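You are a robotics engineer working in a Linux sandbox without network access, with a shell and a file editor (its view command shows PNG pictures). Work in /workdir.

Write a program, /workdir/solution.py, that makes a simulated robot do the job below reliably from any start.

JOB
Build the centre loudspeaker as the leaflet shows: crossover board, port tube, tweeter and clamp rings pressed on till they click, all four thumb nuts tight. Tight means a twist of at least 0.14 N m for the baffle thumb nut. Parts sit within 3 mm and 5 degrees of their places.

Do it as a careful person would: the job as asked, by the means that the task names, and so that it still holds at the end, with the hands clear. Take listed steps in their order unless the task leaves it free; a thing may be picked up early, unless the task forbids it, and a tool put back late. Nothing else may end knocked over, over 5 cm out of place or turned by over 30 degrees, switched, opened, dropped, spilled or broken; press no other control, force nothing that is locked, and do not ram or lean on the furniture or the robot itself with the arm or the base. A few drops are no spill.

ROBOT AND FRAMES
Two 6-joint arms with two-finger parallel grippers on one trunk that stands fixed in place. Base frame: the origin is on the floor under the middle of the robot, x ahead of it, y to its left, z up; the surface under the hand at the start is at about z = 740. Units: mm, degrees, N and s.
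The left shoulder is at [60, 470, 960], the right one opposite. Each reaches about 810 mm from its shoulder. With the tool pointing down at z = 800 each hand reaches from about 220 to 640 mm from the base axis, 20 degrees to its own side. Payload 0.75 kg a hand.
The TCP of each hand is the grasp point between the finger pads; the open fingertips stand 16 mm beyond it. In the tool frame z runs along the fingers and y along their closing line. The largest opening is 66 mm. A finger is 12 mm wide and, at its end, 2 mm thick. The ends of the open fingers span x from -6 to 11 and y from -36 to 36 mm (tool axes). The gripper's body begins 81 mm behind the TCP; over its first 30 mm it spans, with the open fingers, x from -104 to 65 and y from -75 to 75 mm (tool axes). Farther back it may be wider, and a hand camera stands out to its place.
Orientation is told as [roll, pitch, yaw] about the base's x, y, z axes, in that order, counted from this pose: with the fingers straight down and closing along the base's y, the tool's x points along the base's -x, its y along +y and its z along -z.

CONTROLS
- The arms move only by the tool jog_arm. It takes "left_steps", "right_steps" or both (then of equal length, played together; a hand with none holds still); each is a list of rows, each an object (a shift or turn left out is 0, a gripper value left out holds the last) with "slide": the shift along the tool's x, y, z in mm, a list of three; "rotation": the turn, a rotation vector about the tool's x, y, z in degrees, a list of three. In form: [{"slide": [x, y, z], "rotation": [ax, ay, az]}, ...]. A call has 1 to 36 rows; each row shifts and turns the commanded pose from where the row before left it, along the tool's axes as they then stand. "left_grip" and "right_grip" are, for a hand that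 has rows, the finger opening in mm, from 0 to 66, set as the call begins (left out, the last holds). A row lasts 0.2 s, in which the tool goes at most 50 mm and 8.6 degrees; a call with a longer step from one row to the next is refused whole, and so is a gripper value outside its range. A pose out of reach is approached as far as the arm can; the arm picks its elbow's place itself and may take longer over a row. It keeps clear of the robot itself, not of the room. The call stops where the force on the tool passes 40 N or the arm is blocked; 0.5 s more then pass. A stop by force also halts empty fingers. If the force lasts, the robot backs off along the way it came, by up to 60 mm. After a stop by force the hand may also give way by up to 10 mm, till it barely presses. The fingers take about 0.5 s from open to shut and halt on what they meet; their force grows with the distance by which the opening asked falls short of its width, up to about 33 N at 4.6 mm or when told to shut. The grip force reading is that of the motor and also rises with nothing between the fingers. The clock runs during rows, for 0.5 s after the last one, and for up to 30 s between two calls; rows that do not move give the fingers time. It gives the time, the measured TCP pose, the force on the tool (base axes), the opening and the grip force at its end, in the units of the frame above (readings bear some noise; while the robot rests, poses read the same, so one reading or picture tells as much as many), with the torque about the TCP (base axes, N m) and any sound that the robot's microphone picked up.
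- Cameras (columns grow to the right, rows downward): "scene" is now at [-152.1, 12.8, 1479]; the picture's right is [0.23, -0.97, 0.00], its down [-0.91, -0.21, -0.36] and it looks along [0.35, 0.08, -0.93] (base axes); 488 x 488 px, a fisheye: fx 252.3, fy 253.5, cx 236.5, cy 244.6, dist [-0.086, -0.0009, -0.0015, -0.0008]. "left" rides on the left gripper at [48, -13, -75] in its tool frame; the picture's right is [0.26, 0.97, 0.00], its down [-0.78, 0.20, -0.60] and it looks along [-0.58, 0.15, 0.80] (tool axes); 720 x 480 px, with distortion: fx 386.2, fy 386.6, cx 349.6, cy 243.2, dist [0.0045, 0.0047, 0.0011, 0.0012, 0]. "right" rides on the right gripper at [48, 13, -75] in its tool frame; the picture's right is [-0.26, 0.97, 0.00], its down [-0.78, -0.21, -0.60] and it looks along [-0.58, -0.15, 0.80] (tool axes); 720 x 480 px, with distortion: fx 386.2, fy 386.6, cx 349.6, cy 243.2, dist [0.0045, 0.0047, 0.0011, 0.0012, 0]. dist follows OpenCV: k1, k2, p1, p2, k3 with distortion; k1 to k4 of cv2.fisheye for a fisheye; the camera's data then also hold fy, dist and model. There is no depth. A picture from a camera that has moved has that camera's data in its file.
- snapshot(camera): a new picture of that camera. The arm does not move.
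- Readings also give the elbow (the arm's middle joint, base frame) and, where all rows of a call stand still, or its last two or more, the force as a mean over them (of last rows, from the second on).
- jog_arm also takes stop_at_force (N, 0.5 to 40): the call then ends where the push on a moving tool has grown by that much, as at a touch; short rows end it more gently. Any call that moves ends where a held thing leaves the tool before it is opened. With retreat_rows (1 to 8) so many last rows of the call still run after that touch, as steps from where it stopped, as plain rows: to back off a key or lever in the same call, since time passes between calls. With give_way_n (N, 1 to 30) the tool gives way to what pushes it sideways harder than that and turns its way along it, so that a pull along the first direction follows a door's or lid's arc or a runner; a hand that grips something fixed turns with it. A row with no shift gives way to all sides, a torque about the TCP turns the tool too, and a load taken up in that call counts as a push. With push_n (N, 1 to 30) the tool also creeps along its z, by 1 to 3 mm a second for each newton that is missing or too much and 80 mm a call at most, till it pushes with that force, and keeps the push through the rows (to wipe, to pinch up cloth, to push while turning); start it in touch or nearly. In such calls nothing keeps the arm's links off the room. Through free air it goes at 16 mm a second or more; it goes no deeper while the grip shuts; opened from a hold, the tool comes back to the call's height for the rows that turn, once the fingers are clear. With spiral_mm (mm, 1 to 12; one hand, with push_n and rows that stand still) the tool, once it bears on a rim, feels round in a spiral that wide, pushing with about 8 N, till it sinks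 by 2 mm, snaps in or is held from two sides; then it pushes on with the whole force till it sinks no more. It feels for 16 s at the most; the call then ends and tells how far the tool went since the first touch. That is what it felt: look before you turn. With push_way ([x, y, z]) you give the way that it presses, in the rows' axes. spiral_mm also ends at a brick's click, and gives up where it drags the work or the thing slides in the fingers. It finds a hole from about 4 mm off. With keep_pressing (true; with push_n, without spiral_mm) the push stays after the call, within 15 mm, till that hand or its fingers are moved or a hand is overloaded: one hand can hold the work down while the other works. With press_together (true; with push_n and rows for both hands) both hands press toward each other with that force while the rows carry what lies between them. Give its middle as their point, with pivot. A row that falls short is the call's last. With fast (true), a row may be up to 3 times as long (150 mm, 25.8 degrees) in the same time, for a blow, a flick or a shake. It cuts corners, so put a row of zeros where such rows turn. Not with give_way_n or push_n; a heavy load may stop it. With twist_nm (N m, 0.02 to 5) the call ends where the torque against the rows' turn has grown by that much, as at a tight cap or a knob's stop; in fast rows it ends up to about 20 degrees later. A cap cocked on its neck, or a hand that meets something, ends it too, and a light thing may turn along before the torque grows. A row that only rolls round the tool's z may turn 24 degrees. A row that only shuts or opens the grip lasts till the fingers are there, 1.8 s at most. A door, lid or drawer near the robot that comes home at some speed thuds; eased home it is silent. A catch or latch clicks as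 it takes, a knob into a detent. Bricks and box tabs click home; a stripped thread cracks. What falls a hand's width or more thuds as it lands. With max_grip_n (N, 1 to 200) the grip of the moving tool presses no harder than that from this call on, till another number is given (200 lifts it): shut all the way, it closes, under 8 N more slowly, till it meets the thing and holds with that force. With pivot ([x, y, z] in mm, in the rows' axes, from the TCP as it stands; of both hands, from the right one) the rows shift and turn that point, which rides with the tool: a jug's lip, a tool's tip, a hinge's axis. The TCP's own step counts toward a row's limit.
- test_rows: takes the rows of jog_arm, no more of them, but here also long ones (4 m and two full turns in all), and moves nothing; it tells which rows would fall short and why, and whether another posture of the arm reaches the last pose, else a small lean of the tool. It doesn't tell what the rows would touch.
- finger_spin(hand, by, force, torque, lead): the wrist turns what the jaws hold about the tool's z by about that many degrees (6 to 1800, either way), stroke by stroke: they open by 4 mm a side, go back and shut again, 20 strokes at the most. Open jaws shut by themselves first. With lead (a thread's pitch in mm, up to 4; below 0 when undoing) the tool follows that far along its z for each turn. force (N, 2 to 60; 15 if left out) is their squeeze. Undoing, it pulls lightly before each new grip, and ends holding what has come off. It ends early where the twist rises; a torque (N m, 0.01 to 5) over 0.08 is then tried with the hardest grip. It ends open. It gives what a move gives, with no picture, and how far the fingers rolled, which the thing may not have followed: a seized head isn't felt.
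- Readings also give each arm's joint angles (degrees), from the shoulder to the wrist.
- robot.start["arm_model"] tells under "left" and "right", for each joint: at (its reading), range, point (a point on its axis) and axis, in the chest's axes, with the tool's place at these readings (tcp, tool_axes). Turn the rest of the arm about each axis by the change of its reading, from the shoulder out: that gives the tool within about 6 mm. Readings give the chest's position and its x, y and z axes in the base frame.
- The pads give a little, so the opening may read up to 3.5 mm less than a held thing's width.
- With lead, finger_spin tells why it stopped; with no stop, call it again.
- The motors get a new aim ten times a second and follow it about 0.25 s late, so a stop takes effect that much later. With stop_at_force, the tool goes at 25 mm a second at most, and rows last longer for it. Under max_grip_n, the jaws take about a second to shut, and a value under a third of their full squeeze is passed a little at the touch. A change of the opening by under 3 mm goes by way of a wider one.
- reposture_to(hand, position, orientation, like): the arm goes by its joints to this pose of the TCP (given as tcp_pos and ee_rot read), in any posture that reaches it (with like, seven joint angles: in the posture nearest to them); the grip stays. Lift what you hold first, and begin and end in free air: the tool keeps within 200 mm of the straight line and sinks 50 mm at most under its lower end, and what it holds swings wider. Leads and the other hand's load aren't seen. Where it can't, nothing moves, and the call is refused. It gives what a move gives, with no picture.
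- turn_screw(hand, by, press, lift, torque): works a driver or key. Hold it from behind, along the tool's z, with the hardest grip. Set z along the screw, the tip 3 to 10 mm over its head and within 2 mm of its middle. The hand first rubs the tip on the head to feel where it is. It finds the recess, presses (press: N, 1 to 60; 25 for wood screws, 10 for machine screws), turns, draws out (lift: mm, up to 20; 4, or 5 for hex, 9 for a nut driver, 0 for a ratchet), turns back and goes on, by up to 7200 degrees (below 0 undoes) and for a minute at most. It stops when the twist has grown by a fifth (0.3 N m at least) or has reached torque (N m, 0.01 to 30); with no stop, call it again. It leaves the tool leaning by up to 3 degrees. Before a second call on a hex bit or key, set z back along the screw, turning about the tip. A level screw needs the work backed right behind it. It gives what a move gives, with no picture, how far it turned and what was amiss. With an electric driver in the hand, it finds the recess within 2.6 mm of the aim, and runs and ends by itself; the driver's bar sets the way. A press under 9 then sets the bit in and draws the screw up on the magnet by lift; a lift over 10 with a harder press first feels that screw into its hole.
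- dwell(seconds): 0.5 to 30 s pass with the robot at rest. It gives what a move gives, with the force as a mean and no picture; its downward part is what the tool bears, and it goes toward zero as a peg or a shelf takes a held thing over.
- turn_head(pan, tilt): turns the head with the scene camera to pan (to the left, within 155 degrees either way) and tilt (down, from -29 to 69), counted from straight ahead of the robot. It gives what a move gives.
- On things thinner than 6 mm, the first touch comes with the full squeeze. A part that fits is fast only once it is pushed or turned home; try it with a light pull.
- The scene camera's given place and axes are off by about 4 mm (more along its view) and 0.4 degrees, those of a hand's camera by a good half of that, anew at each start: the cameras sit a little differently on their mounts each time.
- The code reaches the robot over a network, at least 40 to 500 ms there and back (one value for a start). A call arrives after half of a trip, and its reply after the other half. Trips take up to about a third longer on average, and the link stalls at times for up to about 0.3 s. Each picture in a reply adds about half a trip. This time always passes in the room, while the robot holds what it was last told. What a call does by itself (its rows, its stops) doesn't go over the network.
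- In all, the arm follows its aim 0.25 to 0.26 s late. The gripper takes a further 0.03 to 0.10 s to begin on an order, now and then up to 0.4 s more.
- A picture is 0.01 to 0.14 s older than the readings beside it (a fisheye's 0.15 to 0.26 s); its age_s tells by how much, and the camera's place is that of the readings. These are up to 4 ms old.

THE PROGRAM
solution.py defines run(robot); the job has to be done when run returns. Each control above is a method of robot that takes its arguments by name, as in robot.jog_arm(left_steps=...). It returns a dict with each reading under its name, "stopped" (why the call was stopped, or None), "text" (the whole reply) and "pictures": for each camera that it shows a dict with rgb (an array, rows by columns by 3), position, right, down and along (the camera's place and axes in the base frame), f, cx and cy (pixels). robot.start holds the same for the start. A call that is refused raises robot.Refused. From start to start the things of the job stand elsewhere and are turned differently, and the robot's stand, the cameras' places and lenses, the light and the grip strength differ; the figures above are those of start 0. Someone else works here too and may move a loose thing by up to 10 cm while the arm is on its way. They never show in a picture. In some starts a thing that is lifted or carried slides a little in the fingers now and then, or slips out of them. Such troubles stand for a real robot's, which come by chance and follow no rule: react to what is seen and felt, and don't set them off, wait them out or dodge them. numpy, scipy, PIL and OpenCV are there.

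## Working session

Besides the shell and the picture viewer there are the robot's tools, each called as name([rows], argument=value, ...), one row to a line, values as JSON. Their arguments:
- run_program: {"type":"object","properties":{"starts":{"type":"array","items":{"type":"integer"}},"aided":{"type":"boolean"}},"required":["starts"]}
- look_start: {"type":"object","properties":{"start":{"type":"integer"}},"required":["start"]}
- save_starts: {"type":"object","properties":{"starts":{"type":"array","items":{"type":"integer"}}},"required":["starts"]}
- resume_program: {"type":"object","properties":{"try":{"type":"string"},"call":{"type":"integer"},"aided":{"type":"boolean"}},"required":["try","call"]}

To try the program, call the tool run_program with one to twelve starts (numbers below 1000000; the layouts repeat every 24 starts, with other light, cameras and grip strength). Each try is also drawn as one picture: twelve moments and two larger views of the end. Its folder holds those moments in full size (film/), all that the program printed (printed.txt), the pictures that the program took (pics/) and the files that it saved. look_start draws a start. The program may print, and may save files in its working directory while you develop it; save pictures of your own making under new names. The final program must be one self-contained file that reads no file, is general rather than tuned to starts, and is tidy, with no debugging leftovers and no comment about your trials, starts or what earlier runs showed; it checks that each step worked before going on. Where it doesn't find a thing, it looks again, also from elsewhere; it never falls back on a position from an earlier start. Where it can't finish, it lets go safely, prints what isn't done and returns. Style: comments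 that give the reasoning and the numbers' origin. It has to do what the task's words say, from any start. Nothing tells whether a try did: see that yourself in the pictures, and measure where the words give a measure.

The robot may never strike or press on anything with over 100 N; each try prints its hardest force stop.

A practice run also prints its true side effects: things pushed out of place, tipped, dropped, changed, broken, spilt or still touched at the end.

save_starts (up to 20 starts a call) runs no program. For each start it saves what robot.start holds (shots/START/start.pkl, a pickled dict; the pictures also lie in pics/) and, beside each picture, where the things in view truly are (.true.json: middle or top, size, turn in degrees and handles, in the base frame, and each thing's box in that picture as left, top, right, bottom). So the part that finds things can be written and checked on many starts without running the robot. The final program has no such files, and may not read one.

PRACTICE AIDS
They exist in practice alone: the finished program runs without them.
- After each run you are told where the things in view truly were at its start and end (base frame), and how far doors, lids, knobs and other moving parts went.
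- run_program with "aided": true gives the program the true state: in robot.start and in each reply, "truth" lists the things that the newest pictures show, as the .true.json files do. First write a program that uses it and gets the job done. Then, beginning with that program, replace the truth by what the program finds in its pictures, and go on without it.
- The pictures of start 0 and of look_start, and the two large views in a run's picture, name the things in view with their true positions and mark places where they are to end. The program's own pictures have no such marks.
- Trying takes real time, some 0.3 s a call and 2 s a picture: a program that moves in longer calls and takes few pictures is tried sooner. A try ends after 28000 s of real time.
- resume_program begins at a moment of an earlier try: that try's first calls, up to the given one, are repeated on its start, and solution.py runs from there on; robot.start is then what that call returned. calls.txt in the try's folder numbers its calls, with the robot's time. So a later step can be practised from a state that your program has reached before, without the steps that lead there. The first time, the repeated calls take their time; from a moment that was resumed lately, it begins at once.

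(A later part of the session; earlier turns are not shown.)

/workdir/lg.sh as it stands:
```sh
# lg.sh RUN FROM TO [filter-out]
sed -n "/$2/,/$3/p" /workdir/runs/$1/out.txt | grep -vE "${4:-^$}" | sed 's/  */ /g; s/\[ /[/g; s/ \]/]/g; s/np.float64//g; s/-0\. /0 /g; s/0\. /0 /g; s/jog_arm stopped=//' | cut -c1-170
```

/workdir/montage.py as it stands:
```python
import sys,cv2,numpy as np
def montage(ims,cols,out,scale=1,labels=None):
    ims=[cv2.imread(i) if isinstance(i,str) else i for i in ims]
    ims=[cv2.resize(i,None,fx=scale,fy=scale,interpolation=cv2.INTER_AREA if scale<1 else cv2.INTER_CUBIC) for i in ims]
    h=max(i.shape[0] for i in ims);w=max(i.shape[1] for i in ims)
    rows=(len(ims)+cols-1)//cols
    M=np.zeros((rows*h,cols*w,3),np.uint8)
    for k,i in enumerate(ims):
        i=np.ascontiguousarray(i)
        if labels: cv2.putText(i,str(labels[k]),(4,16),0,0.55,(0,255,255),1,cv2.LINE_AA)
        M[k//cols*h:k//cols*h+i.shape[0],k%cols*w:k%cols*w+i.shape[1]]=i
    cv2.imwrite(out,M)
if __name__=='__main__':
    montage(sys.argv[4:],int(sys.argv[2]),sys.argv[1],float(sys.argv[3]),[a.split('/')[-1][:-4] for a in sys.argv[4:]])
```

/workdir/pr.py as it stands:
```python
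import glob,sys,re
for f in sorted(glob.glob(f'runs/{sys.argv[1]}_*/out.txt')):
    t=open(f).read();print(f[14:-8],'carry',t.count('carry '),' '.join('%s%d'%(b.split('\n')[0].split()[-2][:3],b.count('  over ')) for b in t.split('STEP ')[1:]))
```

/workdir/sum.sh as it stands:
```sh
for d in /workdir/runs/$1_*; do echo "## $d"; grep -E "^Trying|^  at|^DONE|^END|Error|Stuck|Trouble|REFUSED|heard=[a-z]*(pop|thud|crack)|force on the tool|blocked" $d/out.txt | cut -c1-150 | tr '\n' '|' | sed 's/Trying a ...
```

run_program(starts=[0,1,3,5,8,12,13,14], aided=true)

```text
start 0: the program ran to its end; ended at 2652 s after 1340 calls; force stops 0; side effects: none; picture: runs/024_start0/film.png
truly, at the start (base frame, mm): speaker cabinet middle [542.0, 114.0, 788.0], turned -90.0 degrees; window brace middle [547.0, 380.0, 778.0], turned -8.0 degrees; front baffle middle [535.0, 523.0, 762.0], turned -8.0 degrees; felt pad middle [417.0, 183.0, 751.0], turned 44.0 degrees; felt pad middle [382.0, 97.0, 751.0], turned -88.0 degrees; woofer middle [425.0, -230.0, 767.0], turned 107.0 degrees; woofer middle [399.0, -3.0, 761.0], turned -15.0 degrees; crossover board middle [661.0, 81.0, 751.0], turned 106.0 degrees; tweeter middle [742.0, -244.0, 752.0], turned 84.0 degrees; port tube middle [489.0, -138.0, 773.0], turned 170.0 degrees; clamp ring middle [494.0, -405.0, 746.0], turned 12.0 degrees; clamp ring middle [515.0, -200.0, 752.0], turned -90.0 degrees; baffle thumb nut middle [372.0, -370.0, 747.0], turned 165.0 degrees; baffle thumb nut middle [427.0, -294.0, 753.0], turned -58.0 degrees; baffle thumb nut middle [698.0, -331.0, 747.0], turned 52.0 degrees; baffle thumb nut middle [547.0, -146.0, 753.0], turned -5.0 degrees
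truly, at the end (base frame, mm): speaker cabinet middle [372.0, 90.0, 788.0], turned -92.0 degrees; front baffle middle [373.0, 83.0, 819.0], turned -92.0 degrees; woofer middle [371.0, 9.0, 811.0], turned 137.0 degrees; woofer middle [375.0, 129.0, 811.0], turned -1.0 degrees; tweeter middle [372.0, 69.0, 821.0], turned -151.0 degrees; port tube middle [376.0, 187.0, 806.0], turned -159.0 degrees; clamp ring middle [371.0, 9.0, 830.0], turned 54.0 degrees; clamp ring middle [374.0, 129.0, 830.0], turned -151.0 degrees; baffle thumb nut middle [420.0, 216.0, 831.0], turned 80.0 degrees; baffle thumb nut middle [332.0, 219.0, 831.0], turned 63.0 degrees; orange plug middle [400.0, -521.0, 746.0], turned -175.0 degrees; orange plug middle [440.0, -521.0, 746.0], turned -80.0 degrees; red plug middle [474.0, -521.0, 746.0], turned -6.0 degrees; orange lead middle [420.0, -663.0, 742.0]; red plug middle [514.0, -521.0, 746.0], turned -144.0 degrees; red lead middle [494.0, -663.0, 742.0]

start 1: the program ran to its end; ended at 2381 s after 1229 calls; force stops 0; side effects: none; picture: runs/024_start1/film.png
truly, at the start (base frame, mm): speaker cabinet middle [495.0, 66.0, 788.0], turned -90.0 degrees; window brace middle [512.0, 330.0, 778.0], turned 0.0 degrees; front baffle middle [480.0, 470.0, 762.0], turned 0.0 degrees; felt pad middle [370.0, 330.0, 757.0], turned 0.0 degrees; felt pad middle [356.0, 185.0, 751.0], turned -104.0 degrees; woofer middle [644.0, -233.0, 761.0], turned 171.0 degrees; woofer middle [621.0, -63.0, 761.0], turned -156.0 degrees; crossover board middle [579.0, 365.0, 757.0], turned 88.0 degrees; tweeter middle [312.0, -309.0, 752.0], turned -138.0 degrees; port tube middle [432.0, -287.0, 773.0], turned 177.0 degrees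; clamp ring middle [331.0, 76.0, 746.0], turned -162.0 degrees; clamp ring middle [579.0, -445.0, 746.0], turned 172.0 degrees; baffle thumb nut middle [377.0, -57.0, 747.0], turned -56.0 degrees; baffle thumb nut middle [641.0, -168.0, 747.0], turned 97.0 degrees; baffle thumb nut middle [530.0, -193.0, 753.0], turned -97.0 degrees; speaker driver tray middle [470.0, -240.0, 746.0], turned -90.0 degrees
truly, at the end (base frame, mm): speaker cabinet middle [342.0, 51.0, 788.0], turned -91.0 degrees; front baffle middle [342.0, 45.0, 819.0], turned -91.0 degrees; woofer middle [341.0, -29.0, 811.0], turned 154.0 degrees; woofer middle [344.0, 90.0, 811.0], turned -113.0 degrees; tweeter middle [342.0, 31.0, 821.0], turned 176.0 degrees; port tube middle [345.0, 149.0, 806.0], turned -123.0 degrees; clamp ring middle [343.0, 91.0, 830.0], turned -134.0 degrees; clamp ring middle [341.0, -29.0, 830.0], turned 169.0 degrees; baffle thumb nut middle [383.0, -90.0, 831.0], turned -105.0 degrees; baffle thumb nut middle [389.0, 178.0, 831.0], turned -57.0 degrees; orange plug middle [350.0, -571.0, 746.0], turned -175.0 degrees; orange plug middle [390.0, -571.0, 746.0], turned -80.0 degrees; red plug middle [424.0, -571.0, 746.0], turned -6.0 degrees; red plug middle [464.0, -571.0, 746.0], turned -144.0 degrees; orange lead middle [370.0, -713.0, 742.0]; yellow plug middle [498.0, -571.0, 746.0], turned -175.0 degrees

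start 3: the program ran to its end; ended at 2365 s after 1254 calls; force stops 0; side effects: none; picture: runs/024_start3/film.png
truly, at the start (base frame, mm): speaker cabinet middle [558.0, 20.0, 788.0], turned -111.0 degrees; window brace middle [508.0, 284.0, 778.0], turned 0.0 degrees; front baffle middle [477.0, 424.0, 762.0], turned 0.0 degrees; felt pad middle [420.0, 310.0, 757.0], turned -139.0 degrees; felt pad middle [401.0, 58.0, 751.0], turned -160.0 degrees; woofer middle [739.0, -408.0, 761.0], turned 111.0 degrees; woofer middle [464.0, -322.0, 767.0], turned 0.0 degrees; crossover board middle [698.0, 336.0, 751.0], turned -53.0 degrees; tweeter middle [328.0, -464.0, 752.0], turned -149.0 degrees; port tube middle [451.0, -506.0, 767.0], turned 131.0 degrees; clamp ring middle [659.0, -290.0, 746.0], turned 83.0 degrees; clamp ring middle [448.0, -222.0, 752.0], turned -102.0 degrees; baffle thumb nut middle [590.0, -259.0, 753.0], turned 5.0 degrees; baffle thumb nut middle [516.0, -210.0, 753.0], turned 1.0 degrees; baffle thumb nut middle [419.0, -34.0, 747.0], turned -130.0 degrees; baffle thumb nut middle [416.0, -101.0, 747.0], turned 170.0 degrees
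truly, at the end (base frame, mm): speaker cabinet middle [363.0, 39.0, 788.0], turned -102.0 degrees; front baffle middle [362.0, 32.0, 819.0], turned -102.0 degrees; woofer middle [347.0, -39.0, 811.0], turned 85.0 degrees; woofer middle [372.0, 77.0, 811.0], turned -103.0 degrees; tweeter middle [359.0, 19.0, 821.0], turned 49.0 degrees; port tube middle [384.0, 134.0, 806.0], turned -148.0 degrees; clamp ring middle [347.0, -40.0, 830.0], turned 177.0 degrees; clamp ring middle [372.0, 77.0, 830.0], turned -41.0 degrees; baffle thumb nut middle [346.0, 173.0, 831.0], turned -86.0 degrees; baffle thumb nut middle [377.0, -107.0, 831.0], turned 165.0 degrees; orange plug middle [350.0, -621.0, 746.0], turned -175.0 degrees; orange plug middle [390.0, -621.0, 746.0], turned -80.0 degrees; red plug middle [424.0, -621.0, 746.0], turned -6.0 degrees; red plug middle [464.0, -621.0, 746.0], turned -144.0 degrees; blue gig t-shirt middle [442.0, 749.0, 793.0], its own corners (two of the hem, then the upper outer ends) [[532.0, 719.0, 742.0], [487.0, 737.0, 741.0], [518.0, 809.0, 755.0], [520.0, 787.0, 742.0]], the middle of its top edge [400.0, 748.0, 838.0], 10% lying open; yellow plug middle [498.0, -621.0, 746.0], turned -175.0 degrees

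start 5: the program ran to its end; ended at 2851 s after 1312 calls; force stops 0; side effects: none; picture: runs/024_start5/film.png
truly, at the start (base frame, mm): speaker cabinet middle [533.0, 84.0, 788.0], turned 88.0 degrees; window brace middle [512.0, 330.0, 778.0], turned 0.0 degrees; front baffle middle [480.0, 470.0, 762.0], turned 0.0 degrees; felt pad middle [370.0, 330.0, 757.0], turned 0.0 degrees; felt pad middle [393.0, 158.0, 751.0], turned 37.0 degrees; woofer middle [310.0, -233.0, 761.0], turned -5.0 degrees; woofer middle [627.0, -123.0, 761.0], turned -154.0 degrees; crossover board middle [580.0, 330.0, 757.0], turned -90.0 degrees; tweeter middle [575.0, -281.0, 758.0], turned -78.0 degrees; port tube middle [397.0, -7.0, 767.0], turned -11.0 degrees; clamp ring middle [473.0, -170.0, 752.0], turned 77.0 degrees; clamp ring middle [414.0, -318.0, 752.0], turned -158.0 degrees; baffle thumb nut middle [652.0, -333.0, 747.0], turned 16.0 degrees; baffle thumb nut middle [368.0, 65.0, 747.0], turned 63.0 degrees; baffle thumb nut middle [349.0, -397.0, 747.0], turned 55.0 degrees; baffle thumb nut middle [636.0, -242.0, 747.0], turned -169.0 degrees
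truly, at the end (base frame, mm): speaker cabinet middle [347.0, 95.0, 788.0], turned 86.0 degrees; front baffle middle [348.0, 101.0, 819.0], turned 86.0 degrees; woofer middle [344.0, 55.0, 811.0], turned 170.0 degrees; woofer middle [353.0, 174.0, 811.0], turned -102.0 degrees; tweeter middle [349.0, 115.0, 821.0], turned 157.0 degrees; port tube middle [340.0, -3.0, 806.0], turned -11.0 degrees; clamp ring middle [353.0, 175.0, 830.0], turned -150.0 degrees; clamp ring middle [344.0, 55.0, 830.0], turned 30.0 degrees; baffle thumb nut middle [401.0, 231.0, 831.0], turned -128.0 degrees; orange plug middle [350.0, -571.0, 746.0], turned -175.0 degrees; orange plug middle [390.0, -571.0, 746.0], turned -80.0 degrees; red plug middle [424.0, -571.0, 746.0], turned -6.0 degrees; red plug middle [464.0, -571.0, 746.0], turned -144.0 degrees; orange lead middle [370.0, -713.0, 742.0]; yellow plug middle [498.0, -571.0, 746.0], turned -175.0 degrees; red lead middle [444.0, -713.0, 742.0]

start 8: the program ran to its end; ended at 2937 s after 1700 calls; force stops 0; side effects: none; picture: runs/024_start8/film.png
truly, at the start (base frame, mm): speaker cabinet middle [450.0, 70.0, 788.0], turned -90.0 degrees; window brace middle [462.0, 330.0, 778.0], turned 0.0 degrees; front baffle middle [430.0, 470.0, 762.0], turned 0.0 degrees; felt pad middle [320.0, 330.0, 757.0], turned 0.0 degrees; felt pad middle [607.0, 148.0, 751.0], turned 126.0 degrees; woofer middle [342.0, 105.0, 761.0], turned -114.0 degrees; woofer middle [612.0, -223.0, 761.0], turned -48.0 degrees; crossover board middle [536.0, 370.0, 757.0], turned -95.0 degrees; tweeter middle [336.0, -262.0, 758.0], turned -176.0 degrees; port tube middle [410.0, -208.0, 773.0], turned -171.0 degrees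; clamp ring middle [605.0, -136.0, 746.0], turned 86.0 degrees; clamp ring middle [396.0, -398.0, 746.0], turned -92.0 degrees; baffle thumb nut middle [472.0, -95.0, 750.0], turned -170.0 degrees; baffle thumb nut middle [528.0, -85.0, 747.0], turned 18.0 degrees; baffle thumb nut middle [520.0, -197.0, 753.0], turned -129.0 degrees; speaker driver tray middle [420.0, -240.0, 746.0], turned -90.0 degrees
truly, at the end (base frame, mm): speaker cabinet middle [285.0, 99.0, 788.0], turned -90.0 degrees; front baffle middle [285.0, 93.0, 819.0], turned -89.0 degrees; woofer middle [284.0, 138.0, 811.0], turned -143.0 degrees; woofer middle [285.0, 18.0, 811.0], turned -17.0 degrees; tweeter middle [285.0, 79.0, 821.0], turned 20.0 degrees; port tube middle [284.0, 197.0, 806.0], turned -103.0 degrees; clamp ring middle [284.0, 139.0, 830.0], turned 155.0 degrees; clamp ring middle [285.0, 19.0, 830.0], turned -88.0 degrees; baffle thumb nut middle [328.0, 228.0, 831.0], turned 99.0 degrees; baffle thumb nut middle [330.0, -40.0, 831.0], turned -71.0 degrees; orange plug middle [300.0, -571.0, 746.0], turned -175.0 degrees; orange plug middle [340.0, -571.0, 746.0], turned -80.0 degrees; red plug middle [374.0, -571.0, 746.0], turned -6.0 degrees; red plug middle [414.0, -571.0, 746.0], turned -144.0 degrees; yellow plug middle [448.0, -571.0, 746.0], turned -175.0 degrees; orange lead middle [320.0, -713.0, 742.0]

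start 12: the program ran to its end; ended at 2760 s after 1249 calls; force stops 0; side effects: none; picture: runs/024_start12/film.png
truly, at the start (base frame, mm): speaker cabinet middle [450.0, 20.0, 788.0], turned -90.0 degrees; window brace middle [441.0, 286.0, 778.0], turned -2.0 degrees; front baffle middle [414.0, 427.0, 762.0], turned -2.0 degrees; felt pad middle [326.0, 134.0, 751.0], turned -57.0 degrees; felt pad middle [581.0, 132.0, 751.0], turned -54.0 degrees; woofer middle [295.0, 37.0, 761.0], turned 128.0 degrees; woofer middle [362.0, -374.0, 767.0], turned 121.0 degrees; crossover board middle [509.0, 284.0, 757.0], turned -92.0 degrees; tweeter middle [419.0, -289.0, 758.0], turned 31.0 degrees; port tube middle [343.0, -260.0, 773.0], turned -103.0 degrees; clamp ring middle [614.0, -91.0, 746.0], turned 172.0 degrees; clamp ring middle [507.0, -479.0, 746.0], turned -3.0 degrees; baffle thumb nut middle [552.0, 54.0, 747.0], turned -31.0 degrees; baffle thumb nut middle [595.0, -202.0, 747.0], turned -112.0 degrees; baffle thumb nut middle [575.0, -348.0, 750.0], turned 106.0 degrees; baffle thumb nut middle [279.0, -483.0, 747.0], turned 42.0 degrees
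truly, at the end (base frame, mm): speaker cabinet middle [367.0, 4.0, 788.0], turned -90.0 degrees; front baffle middle [368.0, -2.0, 819.0], turned -90.0 degrees; felt pad middle [369.0, -97.0, 760.0], turned -90.0 degrees; woofer middle [367.0, 44.0, 811.0], turned 79.0 degrees; woofer middle [367.0, -76.0, 811.0], turned 151.0 degrees; tweeter middle [368.0, -16.0, 821.0], turned 62.0 degrees; port tube middle [367.0, 102.0, 806.0], turned -43.0 degrees; clamp ring middle [368.0, -76.0, 830.0], turned -99.0 degrees; clamp ring middle [367.0, 44.0, 830.0], turned -108.0 degrees; baffle thumb nut middle [411.0, 132.0, 831.0], turned 140.0 degrees; baffle thumb nut middle [412.0, -136.0, 831.0], turned 70.0 degrees; orange plug middle [300.0, -621.0, 746.0], turned -175.0 degrees; orange plug middle [340.0, -621.0, 746.0], turned -80.0 degrees; red plug middle [374.0, -621.0, 746.0], turned -6.0 degrees; red plug middle [414.0, -621.0, 746.0], turned -144.0 degrees; blue gig t-shirt middle [392.0, 749.0, 793.0], its own corners (two of the hem, then the upper outer ends) [[482.0, 719.0, 742.0], [437.0, 737.0, 741.0], [468.0, 809.0, 755.0], [470.0, 787.0, 742.0]], the middle of its top edge [350.0, 748.0, 838.0], 10% lying open

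start 13: the program ran to its end; ended at 2389 s after 1195 calls; force stops 0; side effects: none; picture: runs/024_start13/film.png
truly, at the start (base frame, mm): speaker cabinet middle [598.0, 119.0, 788.0], turned -93.0 degrees; window brace middle [522.0, 385.0, 778.0], turned -6.0 degrees; front baffle middle [504.0, 528.0, 762.0], turned -6.0 degrees; felt pad middle [420.0, 142.0, 751.0], turned 174.0 degrees; felt pad middle [336.0, 182.0, 751.0], turned -158.0 degrees; woofer middle [455.0, 40.0, 761.0], turned 120.0 degrees; woofer middle [312.0, -223.0, 761.0], turned -160.0 degrees; crossover board middle [583.0, 412.0, 757.0], turned 160.0 degrees; tweeter middle [361.0, -4.0, 752.0], turned 0.0 degrees; port tube middle [665.0, -212.0, 767.0], turned 9.0 degrees; clamp ring middle [504.0, -191.0, 752.0], turned 57.0 degrees; clamp ring middle [662.0, -344.0, 746.0], turned 16.0 degrees; baffle thumb nut middle [455.0, -335.0, 750.0], turned 19.0 degrees; baffle thumb nut middle [403.0, -359.0, 747.0], turned -129.0 degrees; baffle thumb nut middle [643.0, -158.0, 747.0], turned 47.0 degrees; speaker driver tray middle [470.0, -190.0, 746.0], turned -90.0 degrees
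truly, at the end (base frame, mm): speaker cabinet middle [362.0, 118.0, 788.0], turned -98.0 degrees; front baffle middle [361.0, 112.0, 819.0], turned -98.0 degrees; woofer middle [367.0, 158.0, 811.0], turned -8.0 degrees; woofer middle [351.0, 38.0, 811.0], turned 53.0 degrees; tweeter middle [359.0, 98.0, 821.0], turned 37.0 degrees; port tube middle [375.0, 215.0, 806.0], turned 77.0 degrees; clamp ring middle [367.0, 158.0, 830.0], turned 138.0 degrees; clamp ring middle [351.0, 39.0, 830.0], turned 98.0 degrees; baffle thumb nut middle [386.0, -26.0, 831.0], turned -110.0 degrees; baffle thumb nut middle [423.0, 239.0, 831.0], turned 103.0 degrees; orange plug middle [350.0, -521.0, 746.0], turned -175.0 degrees; orange plug middle [390.0, -521.0, 746.0], turned -80.0 degrees; red plug middle [424.0, -521.0, 746.0], turned -6.0 degrees; orange lead middle [370.0, -663.0, 742.0]; red plug middle [464.0, -521.0, 746.0], turned -144.0 degrees; red lead middle [444.0, -663.0, 742.0]

start 14: the program ran to its end; ended at 742 s after 412 calls; force stops 0; side effects: none; picture: runs/024_start14/film.png
truly, at the start (base frame, mm): speaker cabinet middle [450.0, -30.0, 788.0], turned -90.0 degrees; window brace middle [472.0, 232.0, 778.0], turned -1.0 degrees; front baffle middle [441.0, 373.0, 762.0], turned -1.0 degrees; felt pad middle [330.0, 234.0, 757.0], turned -1.0 degrees; felt pad middle [405.0, 233.0, 757.0], turned -1.0 degrees; woofer middle [443.0, -329.0, 767.0], turned -132.0 degrees; woofer middle [417.0, -240.0, 767.0], turned -40.0 degrees; crossover board middle [290.0, 84.0, 751.0], turned -4.0 degrees; tweeter middle [403.0, -500.0, 752.0], turned 26.0 degrees; port tube middle [615.0, -493.0, 767.0], turned -123.0 degrees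; clamp ring middle [289.0, -103.0, 746.0], turned -41.0 degrees; clamp ring middle [321.0, -414.0, 752.0], turned 126.0 degrees; baffle thumb nut middle [364.0, -108.0, 747.0], turned 2.0 degrees; baffle thumb nut middle [570.0, -384.0, 750.0], turned -86.0 degrees; baffle thumb nut middle [622.0, -347.0, 747.0], turned -138.0 degrees; baffle thumb nut middle [328.0, -529.0, 747.0], turned 138.0 degrees
truly, at the end (base frame, mm): speaker cabinet middle [322.0, 2.0, 788.0], turned -91.0 degrees; window brace middle [323.0, 71.0, 781.0], turned 89.0 degrees; front baffle middle [440.0, 372.0, 762.0], turned -1.0 degrees; felt pad middle [322.0, 31.0, 760.0], turned 89.0 degrees; felt pad middle [321.0, -99.0, 760.0], turned -91.0 degrees; woofer middle [443.0, -329.0, 767.0], turned -132.0 degrees; woofer middle [417.0, -240.0, 767.0], turned -40.0 degrees; crossover board middle [321.0, -34.0, 765.0], turned -91.0 degrees; tweeter middle [403.0, -500.0, 752.0], turned 26.0 degrees; port tube middle [615.0, -493.0, 767.0], turned -123.0 degrees; clamp ring middle [606.0, -409.0, 746.0], turned -101.0 degrees; clamp ring middle [321.0, -414.0, 752.0], turned 126.0 degrees; baffle thumb nut middle [328.0, -529.0, 747.0], turned 138.0 degrees; speaker panel tray middle [441.0, 298.0, 749.0], turned -91.0 degrees; orange plug middle [300.0, -671.0, 746.0], turned -175.0 degrees; orange plug middle [340.0, -671.0, 746.0], turned -80.0 degrees
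```

```bash
cd /workdir; sh sum.sh 024; python3 pr.py 024; for d in runs/024_*; do echo $d; grep -E "TRUE (board|brace|pad)" $d/out.txt | tail -4 | cut -c1-200 | tr '\n' ' '; echo; done
```

```text
## /workdir/runs/024_start0
the thumb nut has turned too far in the fingers. @ 409|the clamp ring does not go in. @ 1259|the clamp ring is no longer where it lay. @ 1269|DONE|END calls 1340 MB 304 real 2381 cpu 179|

STEP clamp ring 1300
## /workdir/runs/024_start1
the thumb nut is no longer where it lay. @ 490|the clamp ring does not go in. @ 1198|DONE|END calls 1229 MB 307 real 2147 cpu 171|

STEP clamp ring 1085
## /workdir/runs/024_start12
the woofer is no longer where it lay. @ 122|DONE|END calls 1249 MB 310 real 2390 cpu 170|

STEP clamp ring 1203
## /workdir/runs/024_start13
the thumb nut is not between the fingers. @ 917|DONE|END calls 1195 MB 299 real 2169 cpu 165|

STEP clamp ring 1143
## /workdir/runs/024_start14
the thumb nut is no longer where it lay. @ 149|the baffle slipped out of the fingers. @ 390|ValueError: not enough values to unpack (expected 1, got 0)|END calls 412 MB 292 real 799 cpu 175|

STEP baffle 376
## /workdir/runs/024_start3
the cabinet is no longer where it stood. @ 871|DONE|END calls 1254 MB 303 real 2191 cpu 175|

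STEP clamp ring 1223
## /workdir/runs/024_start5
the window brace does not go in. @ 326|the tweeter slipped out of the fingers. @ 1059|DONE|END calls 1312 MB 306 real 2416 cpu 175|

STEP clamp ring 1252
## /workdir/runs/024_start8
the thumb nut is not between the fingers. @ 565|the fingers do not get round the thumb nut. @ 841|the clamp ring does not go in. @ 1621|  [1688] jog_arm stopped=None heard=pop|DONE|END calls 1700 MB 312 real 2704 cpu 196|

STEP clamp ring 1651
0 carry 9 boa1 bra1 pad1 pad1 baf1 nut4 nut2 nut2 nut1 twe1 tub1 woo1 woo1 rin13 rin2
1 carry 6 boa1 bra1 pad1 pad2 baf1 nut2 nut1 nut2 nut1 twe1 tub1 woo1 woo1 rin1 rin13
12 carry 8 boa1 bra1 pad1 pad1 baf1 nut1 nut1 nut2 nut1 twe3 tub1 woo1 woo1 rin6 rin2
13 carry 11 boa1 bra5 pad1 pad1 baf1 nut1 nut1 nut1 nut1 twe1 tub1 woo1 woo1 rin1 rin3
14 carry 5 boa1 bra1 pad1 pad1 baf0
3 carry 9 boa1 bra1 pad1 pad1 baf1 nut2 nut1 nut2 nut1 twe1 tub1 woo1 woo1 rin6 rin2
5 carry 8 boa1 bra14 pad1 pad1 baf1 nut1 nut1 nut1 nut2 twe1 tub1 woo1 woo1 rin2 rin2
8 carry 10 boa1 bra1 pad1 pad1 baf1 nut4 nut2 nut1 nut1 twe1 tub1 woo1 woo1 rin13 rin3
runs/024_start0
  TRUE board [([30.0, 0.0, 25.0], [14.0, 36.0], 0, 0)]   TRUE brace [([-75.0, 0.0, 41.0], [9.0, 73.0], 0, -180)]   TRUE pad [([-34.0, 1.0, 20.0], [9.0, 31.0], 0, -180)]   TRUE pad [([-34.0, 1.0, 20.0], [9.0, 31.0], 0, -180), ([94.0, 1.0, 20.0], [9.0, 31.0], 0, 0)] 
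runs/024_start1
  TRUE board [([30.0, -0.6, 25.0], [14.0, 36.0], 0, 0)]   TRUE brace [([-74.0, -0.8, 41.0], [9.0, 73.0], 0, -180)]   TRUE pad [([-33.0, 1.5, 20.0], [9.0, 31.0], 0, -180)]   TRUE pad [([-33.0, 1.5, 20.0], [9.0, 31.0], 0, -180), ([94.0, 0.3, 20.0], [9.0, 31.0], 0, 0)] 
runs/024_start12
  TRUE board [([30.0, 0.0, 25.0], [14.0, 36.0], 0, 0)]   TRUE brace [([-74.0, 0.0, 41.0], [9.0, 73.0], 0, -180)]   TRUE pad [([-34.0, 1.0, 20.0], [9.0, 31.0], 0, 0)]   TRUE pad [([-33.0, 1.0, 20.0], [9.0, 31.0], 0, 0), ([94.0, 0.0, 20.0], [9.0, 31.0], 0, 0)] 
runs/024_start13
  TRUE board [([30.1, -0.1, 25.0], [14.0, 36.0], 0, 1)]   TRUE brace [([-75.1, 0.4, 41.0], [9.0, 73.0], 0, -180)]   TRUE pad [([-34.0, -0.5, 20.0], [9.0, 31.0], 0, 0)]   TRUE pad [([93.1, 1.2, 20.0], [9.0, 31.0], 0, 0), ([-34.1, 0.5, 20.0], [9.0, 31.0], 0, 0)] 
runs/024_start14
  TRUE board [([30.0, -1.0, 25.0], [14.0, 36.0], 0, -1)]   TRUE brace [([-75.0, 1.0, 41.0], [9.0, 73.0], 0, -180)]   TRUE pad [([-34.0, -0.5, 20.0], [9.0, 31.0], 0, -180)]   TRUE pad [([-35.0, -0.5, 20.0], [9.0, 31.0], 0, -180), ([95.0, 0.8, 20.0], [9.0, 31.0], 0, 0)] 
runs/024_start3
  TRUE board [([30.5, -0.3, 25.0], [14.0, 36.0], 0, 0)]   TRUE brace [([-75.0, 1.2, 41.0], [9.0, 73.0], 0, -180)]   TRUE pad [([-33.4, 0.7, 20.0], [9.0, 31.0], 0, 0)]   TRUE pad [([-33.5, 0.2, 20.0], [9.0, 31.0], 0, 0), ([93.9, 3.4, 20.0], [9.0, 31.0], 0, 0)] 
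runs/024_start5
  TRUE board [([30.0, 0.3, 25.0], [14.0, 36.0], 0, 0)]   TRUE brace [([-75.0, -0.2, 41.0], [9.0, 73.0], 0, 0)]   TRUE pad [([-34.0, 0.5, 20.0], [9.0, 31.0], 0, 0)]   TRUE pad [([-34.0, -0.5, 20.0], [9.0, 31.0], 0, 0), ([94.0, -0.3, 20.0], [9.0, 31.0], 0, 0)] 
runs/024_start8
  TRUE board [([30.0, 0.0, 25.0], [14.0, 36.0], 0, 0)]   TRUE brace [([-75.0, 0.0, 41.0], [9.0, 73.0], 0, -180)]   TRUE pad [([-33.0, 0.0, 20.0], [9.0, 31.0], 0, -180)]   TRUE pad [([-34.0, 0.0, 20.0], [9.0, 31.0], 0, -180), ([93.0, 0.0, 20.0], [9.0, 31.0], 0, -180)] 
```

```bash
cd /workdir && cp -r src bak/src7 && cat src/f_parts.py
```

```text
# ----------------------------------------------------------------------------
# The things of the job, each with its origin in the middle of its underside.
# The sizes are measured from calibrated hand-camera pictures of the parts.
# ----------------------------------------------------------------------------

TABLE = 740.0
RIM = 74.9  # the height of the cabinet's walls
FLOOR = 9.5  # and that of its floor
STUDS = grid((-134.2, 134.2), (-44.1, 44.1))
STUD_TOP = 96.0
FRONT = RIM + 9.0  # the height of the baffle's face
# The baffle's openings along its middle: x and radius.
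PORT_HOLE, TWEETER_HOLE = (-104.1, 13.15), (14.0, 16.15)
WOOFER_HOLES = (-46.0, 23.6), (74.0, 23.6)
TRAY_FLOOR = 6.0
# The driver tray's nests (x, y, radius), and the panel tray's bars (xs, ys).
NESTS = (85, 78, 22), (85, -10, 22), (85, -88, 16.5), (-5, -88, 19.5)
BARS = ((-130, -124), (20, 130)), ((124, 130), (20, 130)), ((24, 42), (-100, -30))
BAR_TOP = 18.0


def cabinet_shape():
    """The open cabinet; its x points away from the terminals."""
    shape = Shape(4.0)
    shape.rectangle((-145, 145), (-54.9, 54.9), RIM, step=8)
    shape.rectangle((-136.4, 136.4), (-46.25, 46.25), RIM, step=6)
    shape.box((-145, 145), (-55, 55), (0, FLOOR))
    shape.box((-157, -145), (-18, 18), (24, 36))  # terminals
    for sign in (-1, 1):
        shape.box((-145, 145), (sign * 46.25, sign * 54.9), (0, RIM))
        shape.box((sign * 136.4, sign * 145), (-54.9, 54.9), (0, RIM))
        for x in (-83.1, -67.0):  # rails
            shape.box((x - 3.1, x + 3.1), (sign * 42, sign * 46.25), (10, 71), DARK)
        for x in (5, 55):  # posts
            shape.circle((x, sign * 20, 14.4), 4.5, PALE)
    for x in (-58.5, -11.5, 71.5, 118.5):  # ribs
        shape.box((x - 2.2, x + 2.2), (-46.25, 46.25), (10, 13.9), DARK)
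    for stud in STUDS:
        shape.cone(stud, (RIM + 6, STUD_TOP - 1.5), 2.9, ANY)
        shape.circle((*stud, STUD_TOP), 2.1, facing=1)
        signs = np.r_[np.sign(stud), 1]
        inner, outer = signs * (125.3, 35.25, RIM), signs * (136.4, 46.25, 0)
        shape.box(*zip(inner, outer))  # corner block
        shape.line(inner, (outer[0], inner[1], RIM), -signs * EY)
        shape.line(inner, (inner[0], outer[1], RIM), -signs * EX)
    return shape


def rim_shape():
    """The cabinet as the head sees it: a bright rim round shaded walls."""
    shape = Shape(8.0)
    shape.rectangle((-136, 136), (-46, 46), RIM, DARK)
    shape.rectangle((-145, 145), (-55, 55), RIM, LIGHT)
    shape.rectangle((-145, 145), (-55, 55), 0, DARK)
    shape.box((-145, 145), (-55, 55), (0, RIM - 1))
    return shape


def tray_shape(x, y, nests=(), bars=()):
    """A tray of these half sizes; its first box is its floor."""
    shape = Shape(8.0)
    for *centre, radius in nests:
        shape.cone(centre, (TRAY_FLOOR, 13), radius)
    shape.rectangle((-x, x), (-y, y), 8, GREY)
    shape.box((-x, x), (-y, y), (0, TRAY_FLOOR))
    for bar in bars:
        shape.box(*bar, (TRAY_FLOOR, BAR_TOP))
    for sign in (-1, 1):
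        shape.box((sign * (x - 3), sign * x), (-y, y), (0, 8))
        shape.box((-x, x), (sign * (y - 3), sign * y), (0, 8))
    return shape


def edge_shape():
    """The bench's front edge, against the darker floor."""
    shape = Shape(10.0)
    shape.line((0, -300, 0), (0, 300, 0), -EX, LIGHT)
    return shape


def leaflet_shape():
    """The leaflet on its stand, leaning back along x from its bottom edge."""
    shape = Shape(10.0)
    corners = [(0, -210, 3), (0, 210, 3), (120, 210, 262), (120, -210, 262)]
    for n, outward in enumerate((-EZ, EY, EZ, -EY)):
        shape.line(corners[n], corners[(n + 1) % 4], outward, PALE)
    for part in np.arange(10) / 10:
        shape.box((120 * part + 13, 190), (-209, 209), (0, 262 * part + 26))
    return shape


def baffle_shape(top):
    """A plate with the baffle's holes: the baffle, or the cabinet under it."""
    shape = Shape(2.0)
    shape.box((-145, 145), (-55, 55), (0, top), DARK, 6)
    for x, radius in (PORT_HOLE, TWEETER_HOLE, *WOOFER_HOLES):
        shape.circle((x, 0, top), radius)
    for stud in STUDS:
        if top == FRONT:
            shape.cone(stud, (FRONT + 1, STUD_TOP - 1.5), 2.9, ANY)
            shape.circle((*stud, STUD_TOP), 2.1, facing=1)
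        else:
            shape.circle((*stud, top), 3.5)
    return shape


def board_shape():
    shape = Shape(2.0)
    shape.box((-31.1, 31.1), (-26.1, 26.1), (0, 1.4), GREEN, 3)
    for hole in ((25, 20), (25, -20), (-25, -20)):
        shape.circle((*hole, 1.4), 2.4, np.negative(GREEN))
    shape.cone((-4, -4), (1.4, 22), 13.5)  # coil
    shape.circle((-4, -4, 22), 14.05, PALE)
    shape.box((19.2, 27), (-11, 11), (1.4, 8.7))  # resistor
    shape.rectangle((19.2, 27), (-11, 11), 8.7, PALE)
    shape.box((-16, 8), (15, 24), (1.4, 10.5))  # capacitor
    return shape


def brace_shape():
    """A frame round a window, with its corners cut off."""
    shape = Shape(2.5)
    shape.rectangle((-4, 4), (-42, 42), 64)
    for sign in (-1, 1):
        post, bar = sign * 26.4, 32 + sign * 16.5
        shape.box((-4, 4), (post, sign * 45.5), (3.5, 60.5))
        shape.box((-4, 4), (-42, 42), (bar, 32 + sign * 32))
        for x in (-4, 4):
            shape.line((x, sign * 45.5, 8), (x, sign * 45.5, 60.5),
                       (np.sign(x), sign, 0), corner=True)
            shape.line((x, post, 15.5), (x, post, 48.5), -sign * EY)
            shape.line((x, -post, bar), (x, post, bar), -sign * EZ)
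    return shape


def pad_shape():
    shape = Shape(3.0)
    shape.box((-19.8, 19.8), (-43.9, 43.9), (0.5, 21.6), ANY, 8)
    shape.rectangle((-19.8, 19.8), (-43.9, 43.9), 21.6)
    return shape


def round_shape(drums, circles=()):
    """A turned part: drums (heights, radii, colour), circles (z, radius, colour)."""
    shape = Shape(min(2.0, np.max(drums[-1][1]) / 8))
    for drum in drums:
        shape.drum(*drum)
    for z, radius, colour in circles:
        shape.circle((0, 0, z), radius, colour)
    return shape


def hollow_shape(drums, circles, depth):
    """A turned part whose top lets one see that far into it."""
    shape = round_shape(drums, circles)
    centre, (low, high), radii = shape.cones.pop()
    shape.cone(centre, (low, high - depth), radii)
    return shape


class Kind:
    """A sort of part: how it looks, how it is taken and where it belongs.

    paint    bounds on brightness, green over red and blue over red, each as a
             multiple of the bench's wood, that hold at the points of face
    grip     where the fingertips close on it, and width its thickness there
    seats    its places in the cabinet's frame
    entry    how far above its seat it first meets the rim that guides it
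    crown    the radius at which its top is pressed, if it is a part that clicks
    period   the turn about z after which it looks the same; 0 if it is round
    tips     the turns about y by which it can lie tipped over
    """

    def __init__(self, name, shape, grip, width, seats, entry, crown=None, period=0,
                 body=None, paint=((0, 9),) * 3, face=None, flat_sided=False, tips=()):
        self.name, self.shape, self.body = name, shape, body or shape
        self.grip, self.width = np.array(grip, float), width
        self.seats, self.entry, self.crown = [shift(*seat) for seat in seats], entry, crown
        self.period, self.flat_sided, self.tips = period, flat_sided, tips
        self.top = self.body.bounds[1][2]
        self.size = np.ptp(self.body.bounds, axis=0).max()
        self.paint = np.array(paint, float).T
        self.face = np.array([grip] if face is None else face, float)


def round_kind(name, drums, circles, depth=0.0, **rest):
    return Kind(name, hollow_shape(drums, circles, depth), body=round_shape(drums),
                width=2 * drums[-1][1], **rest)


def around(radius, z, step=60):
    return [apply(rz(angle), (radius, 0, z)) for angle in range(0, 360, step)]


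CABINET = cabinet_shape()
CLOSED_CABINET = baffle_shape(FRONT)
BOARD = Kind("crossover board", board_shape(), grip=(-4, -4, 12.5), width=27.5,
             seats=[(30, 0, 14.4)], entry=4.5, crown=9, period=360,
             paint=((0.3, 1.1), (1.27, 9), (0, 9)),
             face=[(-26, -8, 1), (-26, 18, 1), (15, 19, 1), (15, -20, 1), (-12, -23, 1)])
BRACE = Kind("window brace", brace_shape(), grip=(0, 0, 52), width=8,
             seats=[(-75, 0, FLOOR)], entry=65, period=180, flat_sided=True,
             paint=((0.3, 1.2), (0, 1), (0, 0.97)), face=grid([0], span(-38, 38, 16), [60]))
PAD = Kind("felt pad", pad_shape(), grip=(0, 0, 11), width=40,
           seats=[(-35, 0, FLOOR), (95, 0, FLOOR)], entry=65, period=180, flat_sided=True,
           paint=((0.5, 1.15), (1.07, 1.26), (1.3, 9)),
           face=grid((-11, 11), (-32, 0, 32), [22]))
# The baffle is taken by the web between two openings, near its middle.
BAFFLE = Kind("baffle", baffle_shape(9.0), grip=(-12.25, 0, -3), width=22.5,
              seats=[(0, 0, RIM)], entry=STUD_TOP - RIM, period=360, flat_sided=True)
NUT = round_kind(
    "thumb nut", [((0, 4.7), 7.0, ANY), ((4.7, 13.5), 10.0, ANY)],
    [(0, 3.8, DULL), (14, 3.8, DULL), (14, 9.5, ANY)], grip=(0, 0, 3.5),
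    seats=[(*stud, FRONT) for stud in STUDS[[0, 3, 1, 2]]], entry=STUD_TOP - FRONT,
    tips=(53, 90, 180))
TWEETER = round_kind(
    "tweeter", [((1, 14), 15.3, DARK), ((14, 24.7), 19.3, ANY)],
    [(24.9, 14.0, ANY), (21, 9.4, DARK)], 5, grip=(0, 0, 13),
    seats=[(TWEETER_HOLE[0], 0, FRONT - 16)], entry=16, crown=16.5,
    paint=((0, 0.65), (0, 1.3), (1.15, 9)), face=around(4, 22), tips=(72, 180))
TUBE = round_kind(
    "port tube", [((1.5, 46), 12.5, DARK), ((46, 54), 17.0, DARK)],
    [(54, 11.0, DARK)], grip=(0, 0, 42),
    seats=[(PORT_HOLE[0], 0, FRONT - 45)], entry=45, crown=14,
    paint=((0, 0.65), (0, 1.3), (1.15, 9)), face=around(10, 50), tips=(85, 180))
WOOFER = round_kind(
    "woofer", [((0, 16), 15.9, ANY), ((16, 34), (15.5, 23), DARK), ((34, 42), 27.0, ANY)],
    [(42, 23.45, DARK), (39.7, 19.5, YELLOW), (34.7, 6.9, np.negative(YELLOW))], 7.5,
    grip=(0, 0, 32), seats=[(x, 0, FRONT - 34) for x, _ in WOOFER_HOLES], entry=34,
    paint=((0.5, 9), (0.88, 9), (0, 0.8)), face=around(13, 37), tips=(72, 180))
RING = round_kind(
    "clamp ring", [((0, 12), 29.7, ANY)], [(12, 23.75, DARK)], grip=(0, 0, 3),
    seats=[(x, 0, FRONT) for x, _ in WOOFER_HOLES], entry=8, crown=26.7,
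    paint=((0.9, 9), (0, 9), (1.15, 9)), face=around(26.5, 12), tips=(90, 180))
KINDS = BOARD, BRACE, PAD, BAFFLE, NUT, TWEETER, TUBE, WOOFER, RING  # the leaflet's order
```

```bash
cd /workdir && sh lg.sh 024_start8 "STEP clamp ring" "DONE" "cab " | cut -c1-120 | head -150
```

```text
STEP clamp ring 1495
carry clamp ring [609. -133. 746.] 0 -> [420 50 740.] 0 1495
 watch 0.92 165 [0.4 -1. 0.6 -0.] 1497
 watch 0.91 162 [0.3 0.3 0 0.] 1500
 pick clamp ring right lean 38 gap 66.0 miss [0.8 0.6 -0.2] 1504
 hold 0.24 0.95 142 gap 59.4 [0.7 0 0.9 0.2 0.9 0.2] 1507
 hold 0.99 0.99 147 gap 59.4 1510
 watch 0.89 160 [-1.6 1.9 -0.2 -0.] 1518
 watch 0.94 168 [-0.1 -0.1 0.2 -0.] 1521
 pick clamp ring left lean 0 gap 66.0 miss [0.6 -0.7 1.] 1525
 hold 0.36 0.92 143 gap 59.0 [-0.7 0 0.1 0.7 -0.9 0.] 1528
 hold 0.96 0.95 148 gap 59.0 [0 0 0 0 0.2 -0.] 1530
 hold 0.97 0.97 150 gap 59.0 1532
 over 2.5 [-0.5 -0.2 9.3 -0.2 0.2 -0.1]
 lower -1.5 [2.7 2.1 5.2 0.5 -0.8 -0.1] [1. -3. 13.] 1537
 hold 0.35 0.97 149 gap 59.0 [1.3 0.2 -0.9 -1.7 8. 0.3] 1540
 over 4 [0.4 0.4 12.1 0.2 -0.3 0.1]
 lower -1.5 [3. 2. 3.7 0.6 -0.9 0.] [2. -2. 14.] 1543
 hold 0.37 0.88 132 gap 59.0 [1.2 0.3 -1.9 -2.4 6.4 0.8] 1546
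 over 2.5 [-0.3 -0.7 10.9 -0.2 0 -0.]
 lower -1.5 [1.2 0.7 4.7 0.4 -0.4 -0.6] [-1. 2. 19.] 1552
 hold 0.47 0.88 130 gap 58.9 [0.7 0.3 -1.9 -2.6 0.3 1.] 1555
 over 2.5 [1.9 0.8 11. 0.2 -0.2 0.1]
 lower -1.5 [4.2 1.7 7.3 0.5 -1.1 0.1] [0 0 18.] 1561
 hold 0.84 0.89 131 gap 58.9 [0.2 0 -0.3 -0.1 0.6 0.] 1564
 hold 0.89 0.89 132 gap 58.9 1566
 over 4 [0.2 0.2 12.3 0 0 -0.2]
 lower -1.5 [3.6 3. 7.4 0.8 -1. 0.1] [0 0 20.] 1569
 hold 0.80 0.80 118 gap 58.9 1572
 over 2.5 [0.2 0.3 10 -0.1 0.2 0.2]
 lower -1.5 [3.3 2.9 7.6 0.8 -1. 0.3] [1. 2. 20.] 1578
 hold 0.80 0.80 118 gap 58.9 1581
 over 4 [-0.5 -0.2 12.3 -0.1 0.2 0.1]
 lower -1.5 [4.6 2.8 7.8 0.5 -1. -0.3] [0 1. 18.] 1584
 hold 0.80 0.80 119 gap 58.9 1587
 over 3 [0.6 0.1 10.5 -0.1 0 0.1]
 lower -1.5 [3.4 3.4 7.5 0.8 -0.8 -0.1] [1. 1. 20.] 1591
 hold 0.70 0.86 127 gap 58.9 [-0.1 0 0.1 0.2 0.9 -0.1] 1594
 hold 0.86 0.86 127 gap 58.9 1596
 over 4 [-0.3 0 11.7 -0.2 0.1 0.]
 lower -1.5 [3.6 2.9 7.6 0.6 -1. 0.1] [0 1. 20.] 1599
 hold 0.78 0.78 115 gap 58.9 1602
 over 4 [-0.4 -0.1 12. 0 0.1 0.4]
 lower -1.5 [2.9 1.8 7.5 0.7 -0.8 0.2] [0 1. 20.] 1605
 hold 0.83 0.83 121 gap 58.7 1608
 over 4 [0.1 0.4 11.2 -0.3 0 0.2]
 lower -1.5 [3.7 3. 8. 0.4 -0.8 0.1] [0 3. 17.] 1611
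 hold 0.82 0.82 119 gap 58.7 1614
 over 2.5 [1.9 1.9 15.1 0.7 -0.8 -0.1]
 lower -1.5 [2.8 3.3 7.5 0.7 -1.2 0.1] [-1. 5. 29.] 1620
Trying again: the clamp ring does not go in.
 at 1621
 hold 0.80 0.80 117 gap 58.6 1623
 watch 0.92 165 [-0.5 -2.7 -0.1 -0.] 1630
 watch 0.94 169 [0 0 0.4 0.] 1633
 pick clamp ring left lean 0 gap 66.0 miss [0.2 -1.3 2.2] 1637
 hold 0.33 0.80 126 gap 59.3 [0.9 0 0.1 0.3 -0.1 0.] 1640
 hold 0.96 0.97 151 gap 59.3 [-0.1 0 0.2 0.2 -0.2 0.] 1642
 hold 0.96 0.96 150 gap 59.3 1644
 over 4 [-0.3 -0.2 12.8 0 0 0.]
 lower -1.5 [0.5 0.6 0.5 0.1 -0.2 0.] [1. -2. 9.] 1647
 [1648] None heard=snap
 seen 1.00 152 [0.4 -0.3 0.2 0.1 0.1 -0.] 1651
 TRUE ring [([-46.0, -1.0, 90.0], [84.0, 96.0], 0, -115)]
== checkpoint ring1 call 1651 real 2652
STEP clamp ring 1651
 watch 0.92 165 [-0.3 0.2 0.4 -0.] 1654
 watch 0.92 164 [-0.1 0.2 0.2 0.] 1657
 pick clamp ring right lean 0 gap 66.0 miss [2. 0.7 0.8] 1661
 hold 0.48 0.73 116 gap 58.9 [0.8 0.2 0.2 0.4 -0.6 -0.] 1664
 hold 0.86 0.96 151 gap 58.9 [0.2 -0.1 -0.1 -0.6 0.1 -0.] 1666
 hold 0.94 0.94 148 gap 58.9 1668
 over 3 [-0.4 0.2 11.1 -0.1 0.1 0.3]
 lower -1.5 [-3.7 2.1 6.3 0.4 0.8 -0.2] [4. 7. 10.] 1672
 hold 0.38 0.90 139 gap 59.0 [0.9 -0.1 -0.2 0.3 6.6 -0.] 1675
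 over 2.5 [0.8 0.6 7.4 -0.2 -0.2 0.1]
 lower -1.5 [-2. 2. 6.1 0.2 0.4 -0.1] [0 -3. 11.] 1681
 hold 0.45 0.92 140 gap 58.6 [0.9 0 -0.6 -0.1 4. 0.] 1684
 over 4 [-0.1 0.6 12.6 0 0.1 -0.1]
 [1687] None heard=snap
 lower -1.5 [-0.1 0 -0.1 0 0.3 -0.] [-2. -1. 5.] 1687
 [1688] None heard=pop
 seen 1.00 146 [0.4 0 0.6 0 0.1 -0.] 1691
 [1696] None heard=snap
 touch [0.4 0.9 -0.5] [1. 3. 10.] 1696
 seen 1.00 146 [0.2 0.1 0.1 0.1 -0.1 0.] 1699
 TRUE ring [([-46.0, -1.0, 90.0], [84.0, 96.0], 0, -115), ([74.0, 0.0, 90.0], [84.0, 96.0], 0, 2)]
== checkpoint ring2 call 1699 real 2701
DONE
```

```bash
cd /workdir && for f in runs/0{19,20,21,22,23}_*/out.txt; do sed -n '/STEP clamp ring/,$p' $f | grep -E "STEP|over|feel|heard|Trying" | sed 's/  */ /g' | cut -c1-110 | tr '\n' '|' | cut -c1-900 | grep . | sed "s#^#${f:5:12} #"; done; grep -c "heard=pop" runs/02*/out.txt | grep -v ":0"
```

```text
023_start8/o STEP clamp ring 1372| over 4 [ 0.5 -0.5 11.8 0.1 -0.3 -0. ]| [1413] jog_arm stopped=stopped in row 2 (left hand): it sank and bears again, or is held from two sides; the | feel 4.4 [ 1.5 1.6 3. -0.5 0.3 -0.2] [-0. 0. 5.] 1413 | [1422] jog_arm stopped=None heard=snap|STEP clamp ring 1425| over 4 [-0.5 0.4 11.8 0.1 0.1 -0.1]| [1445] jog_arm stopped=None heard=snap|
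runs/024_start8/out.txt:1
```

```bash
cd /workdir && sh lg.sh 024_start14 "STEP baffle" "END" | cut -c1-160 | head -60; cat show.py | head -30
```

```text
STEP baffle 376
 cab 0.81 155 [-0.5 -0.5 0.2 0.]
 watch 1.00 252 [1.1 0.2 0.8 -0.1] 381
 watch 0.99 187 [0 -0.3 -0.1 -0.] 384
 pick baffle left lean 0 gap 44.5 miss [-0.2 0.6 0.5] 388
Trying again: the baffle slipped out of the fingers.
 at 390
Traceback (most recent call last):
 File "solution.py", line 2990, in run
 try: body(REC)
 ~~~~^^^^^
 File "solution.py", line 3023, in body
 build(job,[(k,s) for k in KINDS for s in k.seats][len(job.world.fitted()):]);print('DONE');job.use(None)
 ~~~~~^^^^^^^^^^^^^^^^^^^^^^^^^^^^^^^^^^^^^^^^^^^^^^^^^^^^^^^^^^^^^^^^^^^^^^^
 File "solution.py", line 2923, in build
 persist(job, job.fit, *steps[0])
 ~~~~~~~^^^^^^^^^^^^^^^^^^^^^^^^^
 File "solution.py", line 2904, in persist
 return step(*arguments)
 File "solution.py", line 2886, in fit
 part = begun[0] if begun else self.insert(kind, seat)
 ~~~~~~~~~~~^^^^^^^^^^^^
 File "solution.py", line 2750, in insert
 part, take, leave = self.choose(kind, seat)
 ~~~~~~~~~~~^^^^^^^^^^^^
 File "solution.py", line 2566, in choose
 self.find_parts()
 ~~~~~~~~~~~~~~~^^
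 File "solution.py", line 1961, in find_parts
 baffle, = self.world.parts(BAFFLE)
 ^^^^^^^
ValueError: not enough values to unpack (expected 1, got 0)
END calls 412 MB 292 real 799 cpu 175
"""show.py RUN cols scale n... (a-b ranges; suffix c: crop round fit, r: raw)"""
import sys,cv2,numpy as np,os
from replay import loadrun
from montage import montage
L=loadrun(sys.argv[1]);ims=[];lab=[]
for a in sys.argv[4:]:
    mode=a.lstrip('0123456789-');r=[int(x) for x in a[:len(a)-len(mode)].split('-')]
    for n in range(r[0],min(r[-1]+1,len(L['log']))):
        for p in L['log'][n][2].get('pictures',{}).values():
            im=cv2.imread(p['file']);F=[f for f in L['fits'] if f[0]==n];A=np.array([[1.,0,0],[0,1,0]]);size=im.shape[1::-1]
            if 'c' in mode: A=np.array([[2.,0,-360],[0,2,-60]]);size=(680,640)
            im=cv2.warpAffine(im,A,size,flags=cv2.INTER_CUBIC)
            if 'g' in mode: im=(255*(im/255)**.55).astype(np.uint8)
            for k,f in enumerate(F*('r' not in mode)):
                for q in f[1].astype(float)@A[:,:2]+A[:,2]: cv2.circle(im,tuple((q*16).astype(int).tolist()),16,[(255,255,0),(255,0,255),(0,255,0),(0,0,255)][k%4],-1,cv2.LINE_AA,4)
            ims.append(im);lab.append('%d '%n+' '.join('%.2f'%f[2] for f in F[:5]))
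if os.path.exists('tmp/m.png'): os.remove('tmp/m.png')
montage(ims,int(sys.argv[2]),'tmp/m.png',float(sys.argv[3]),lab);print(len(ims))
```

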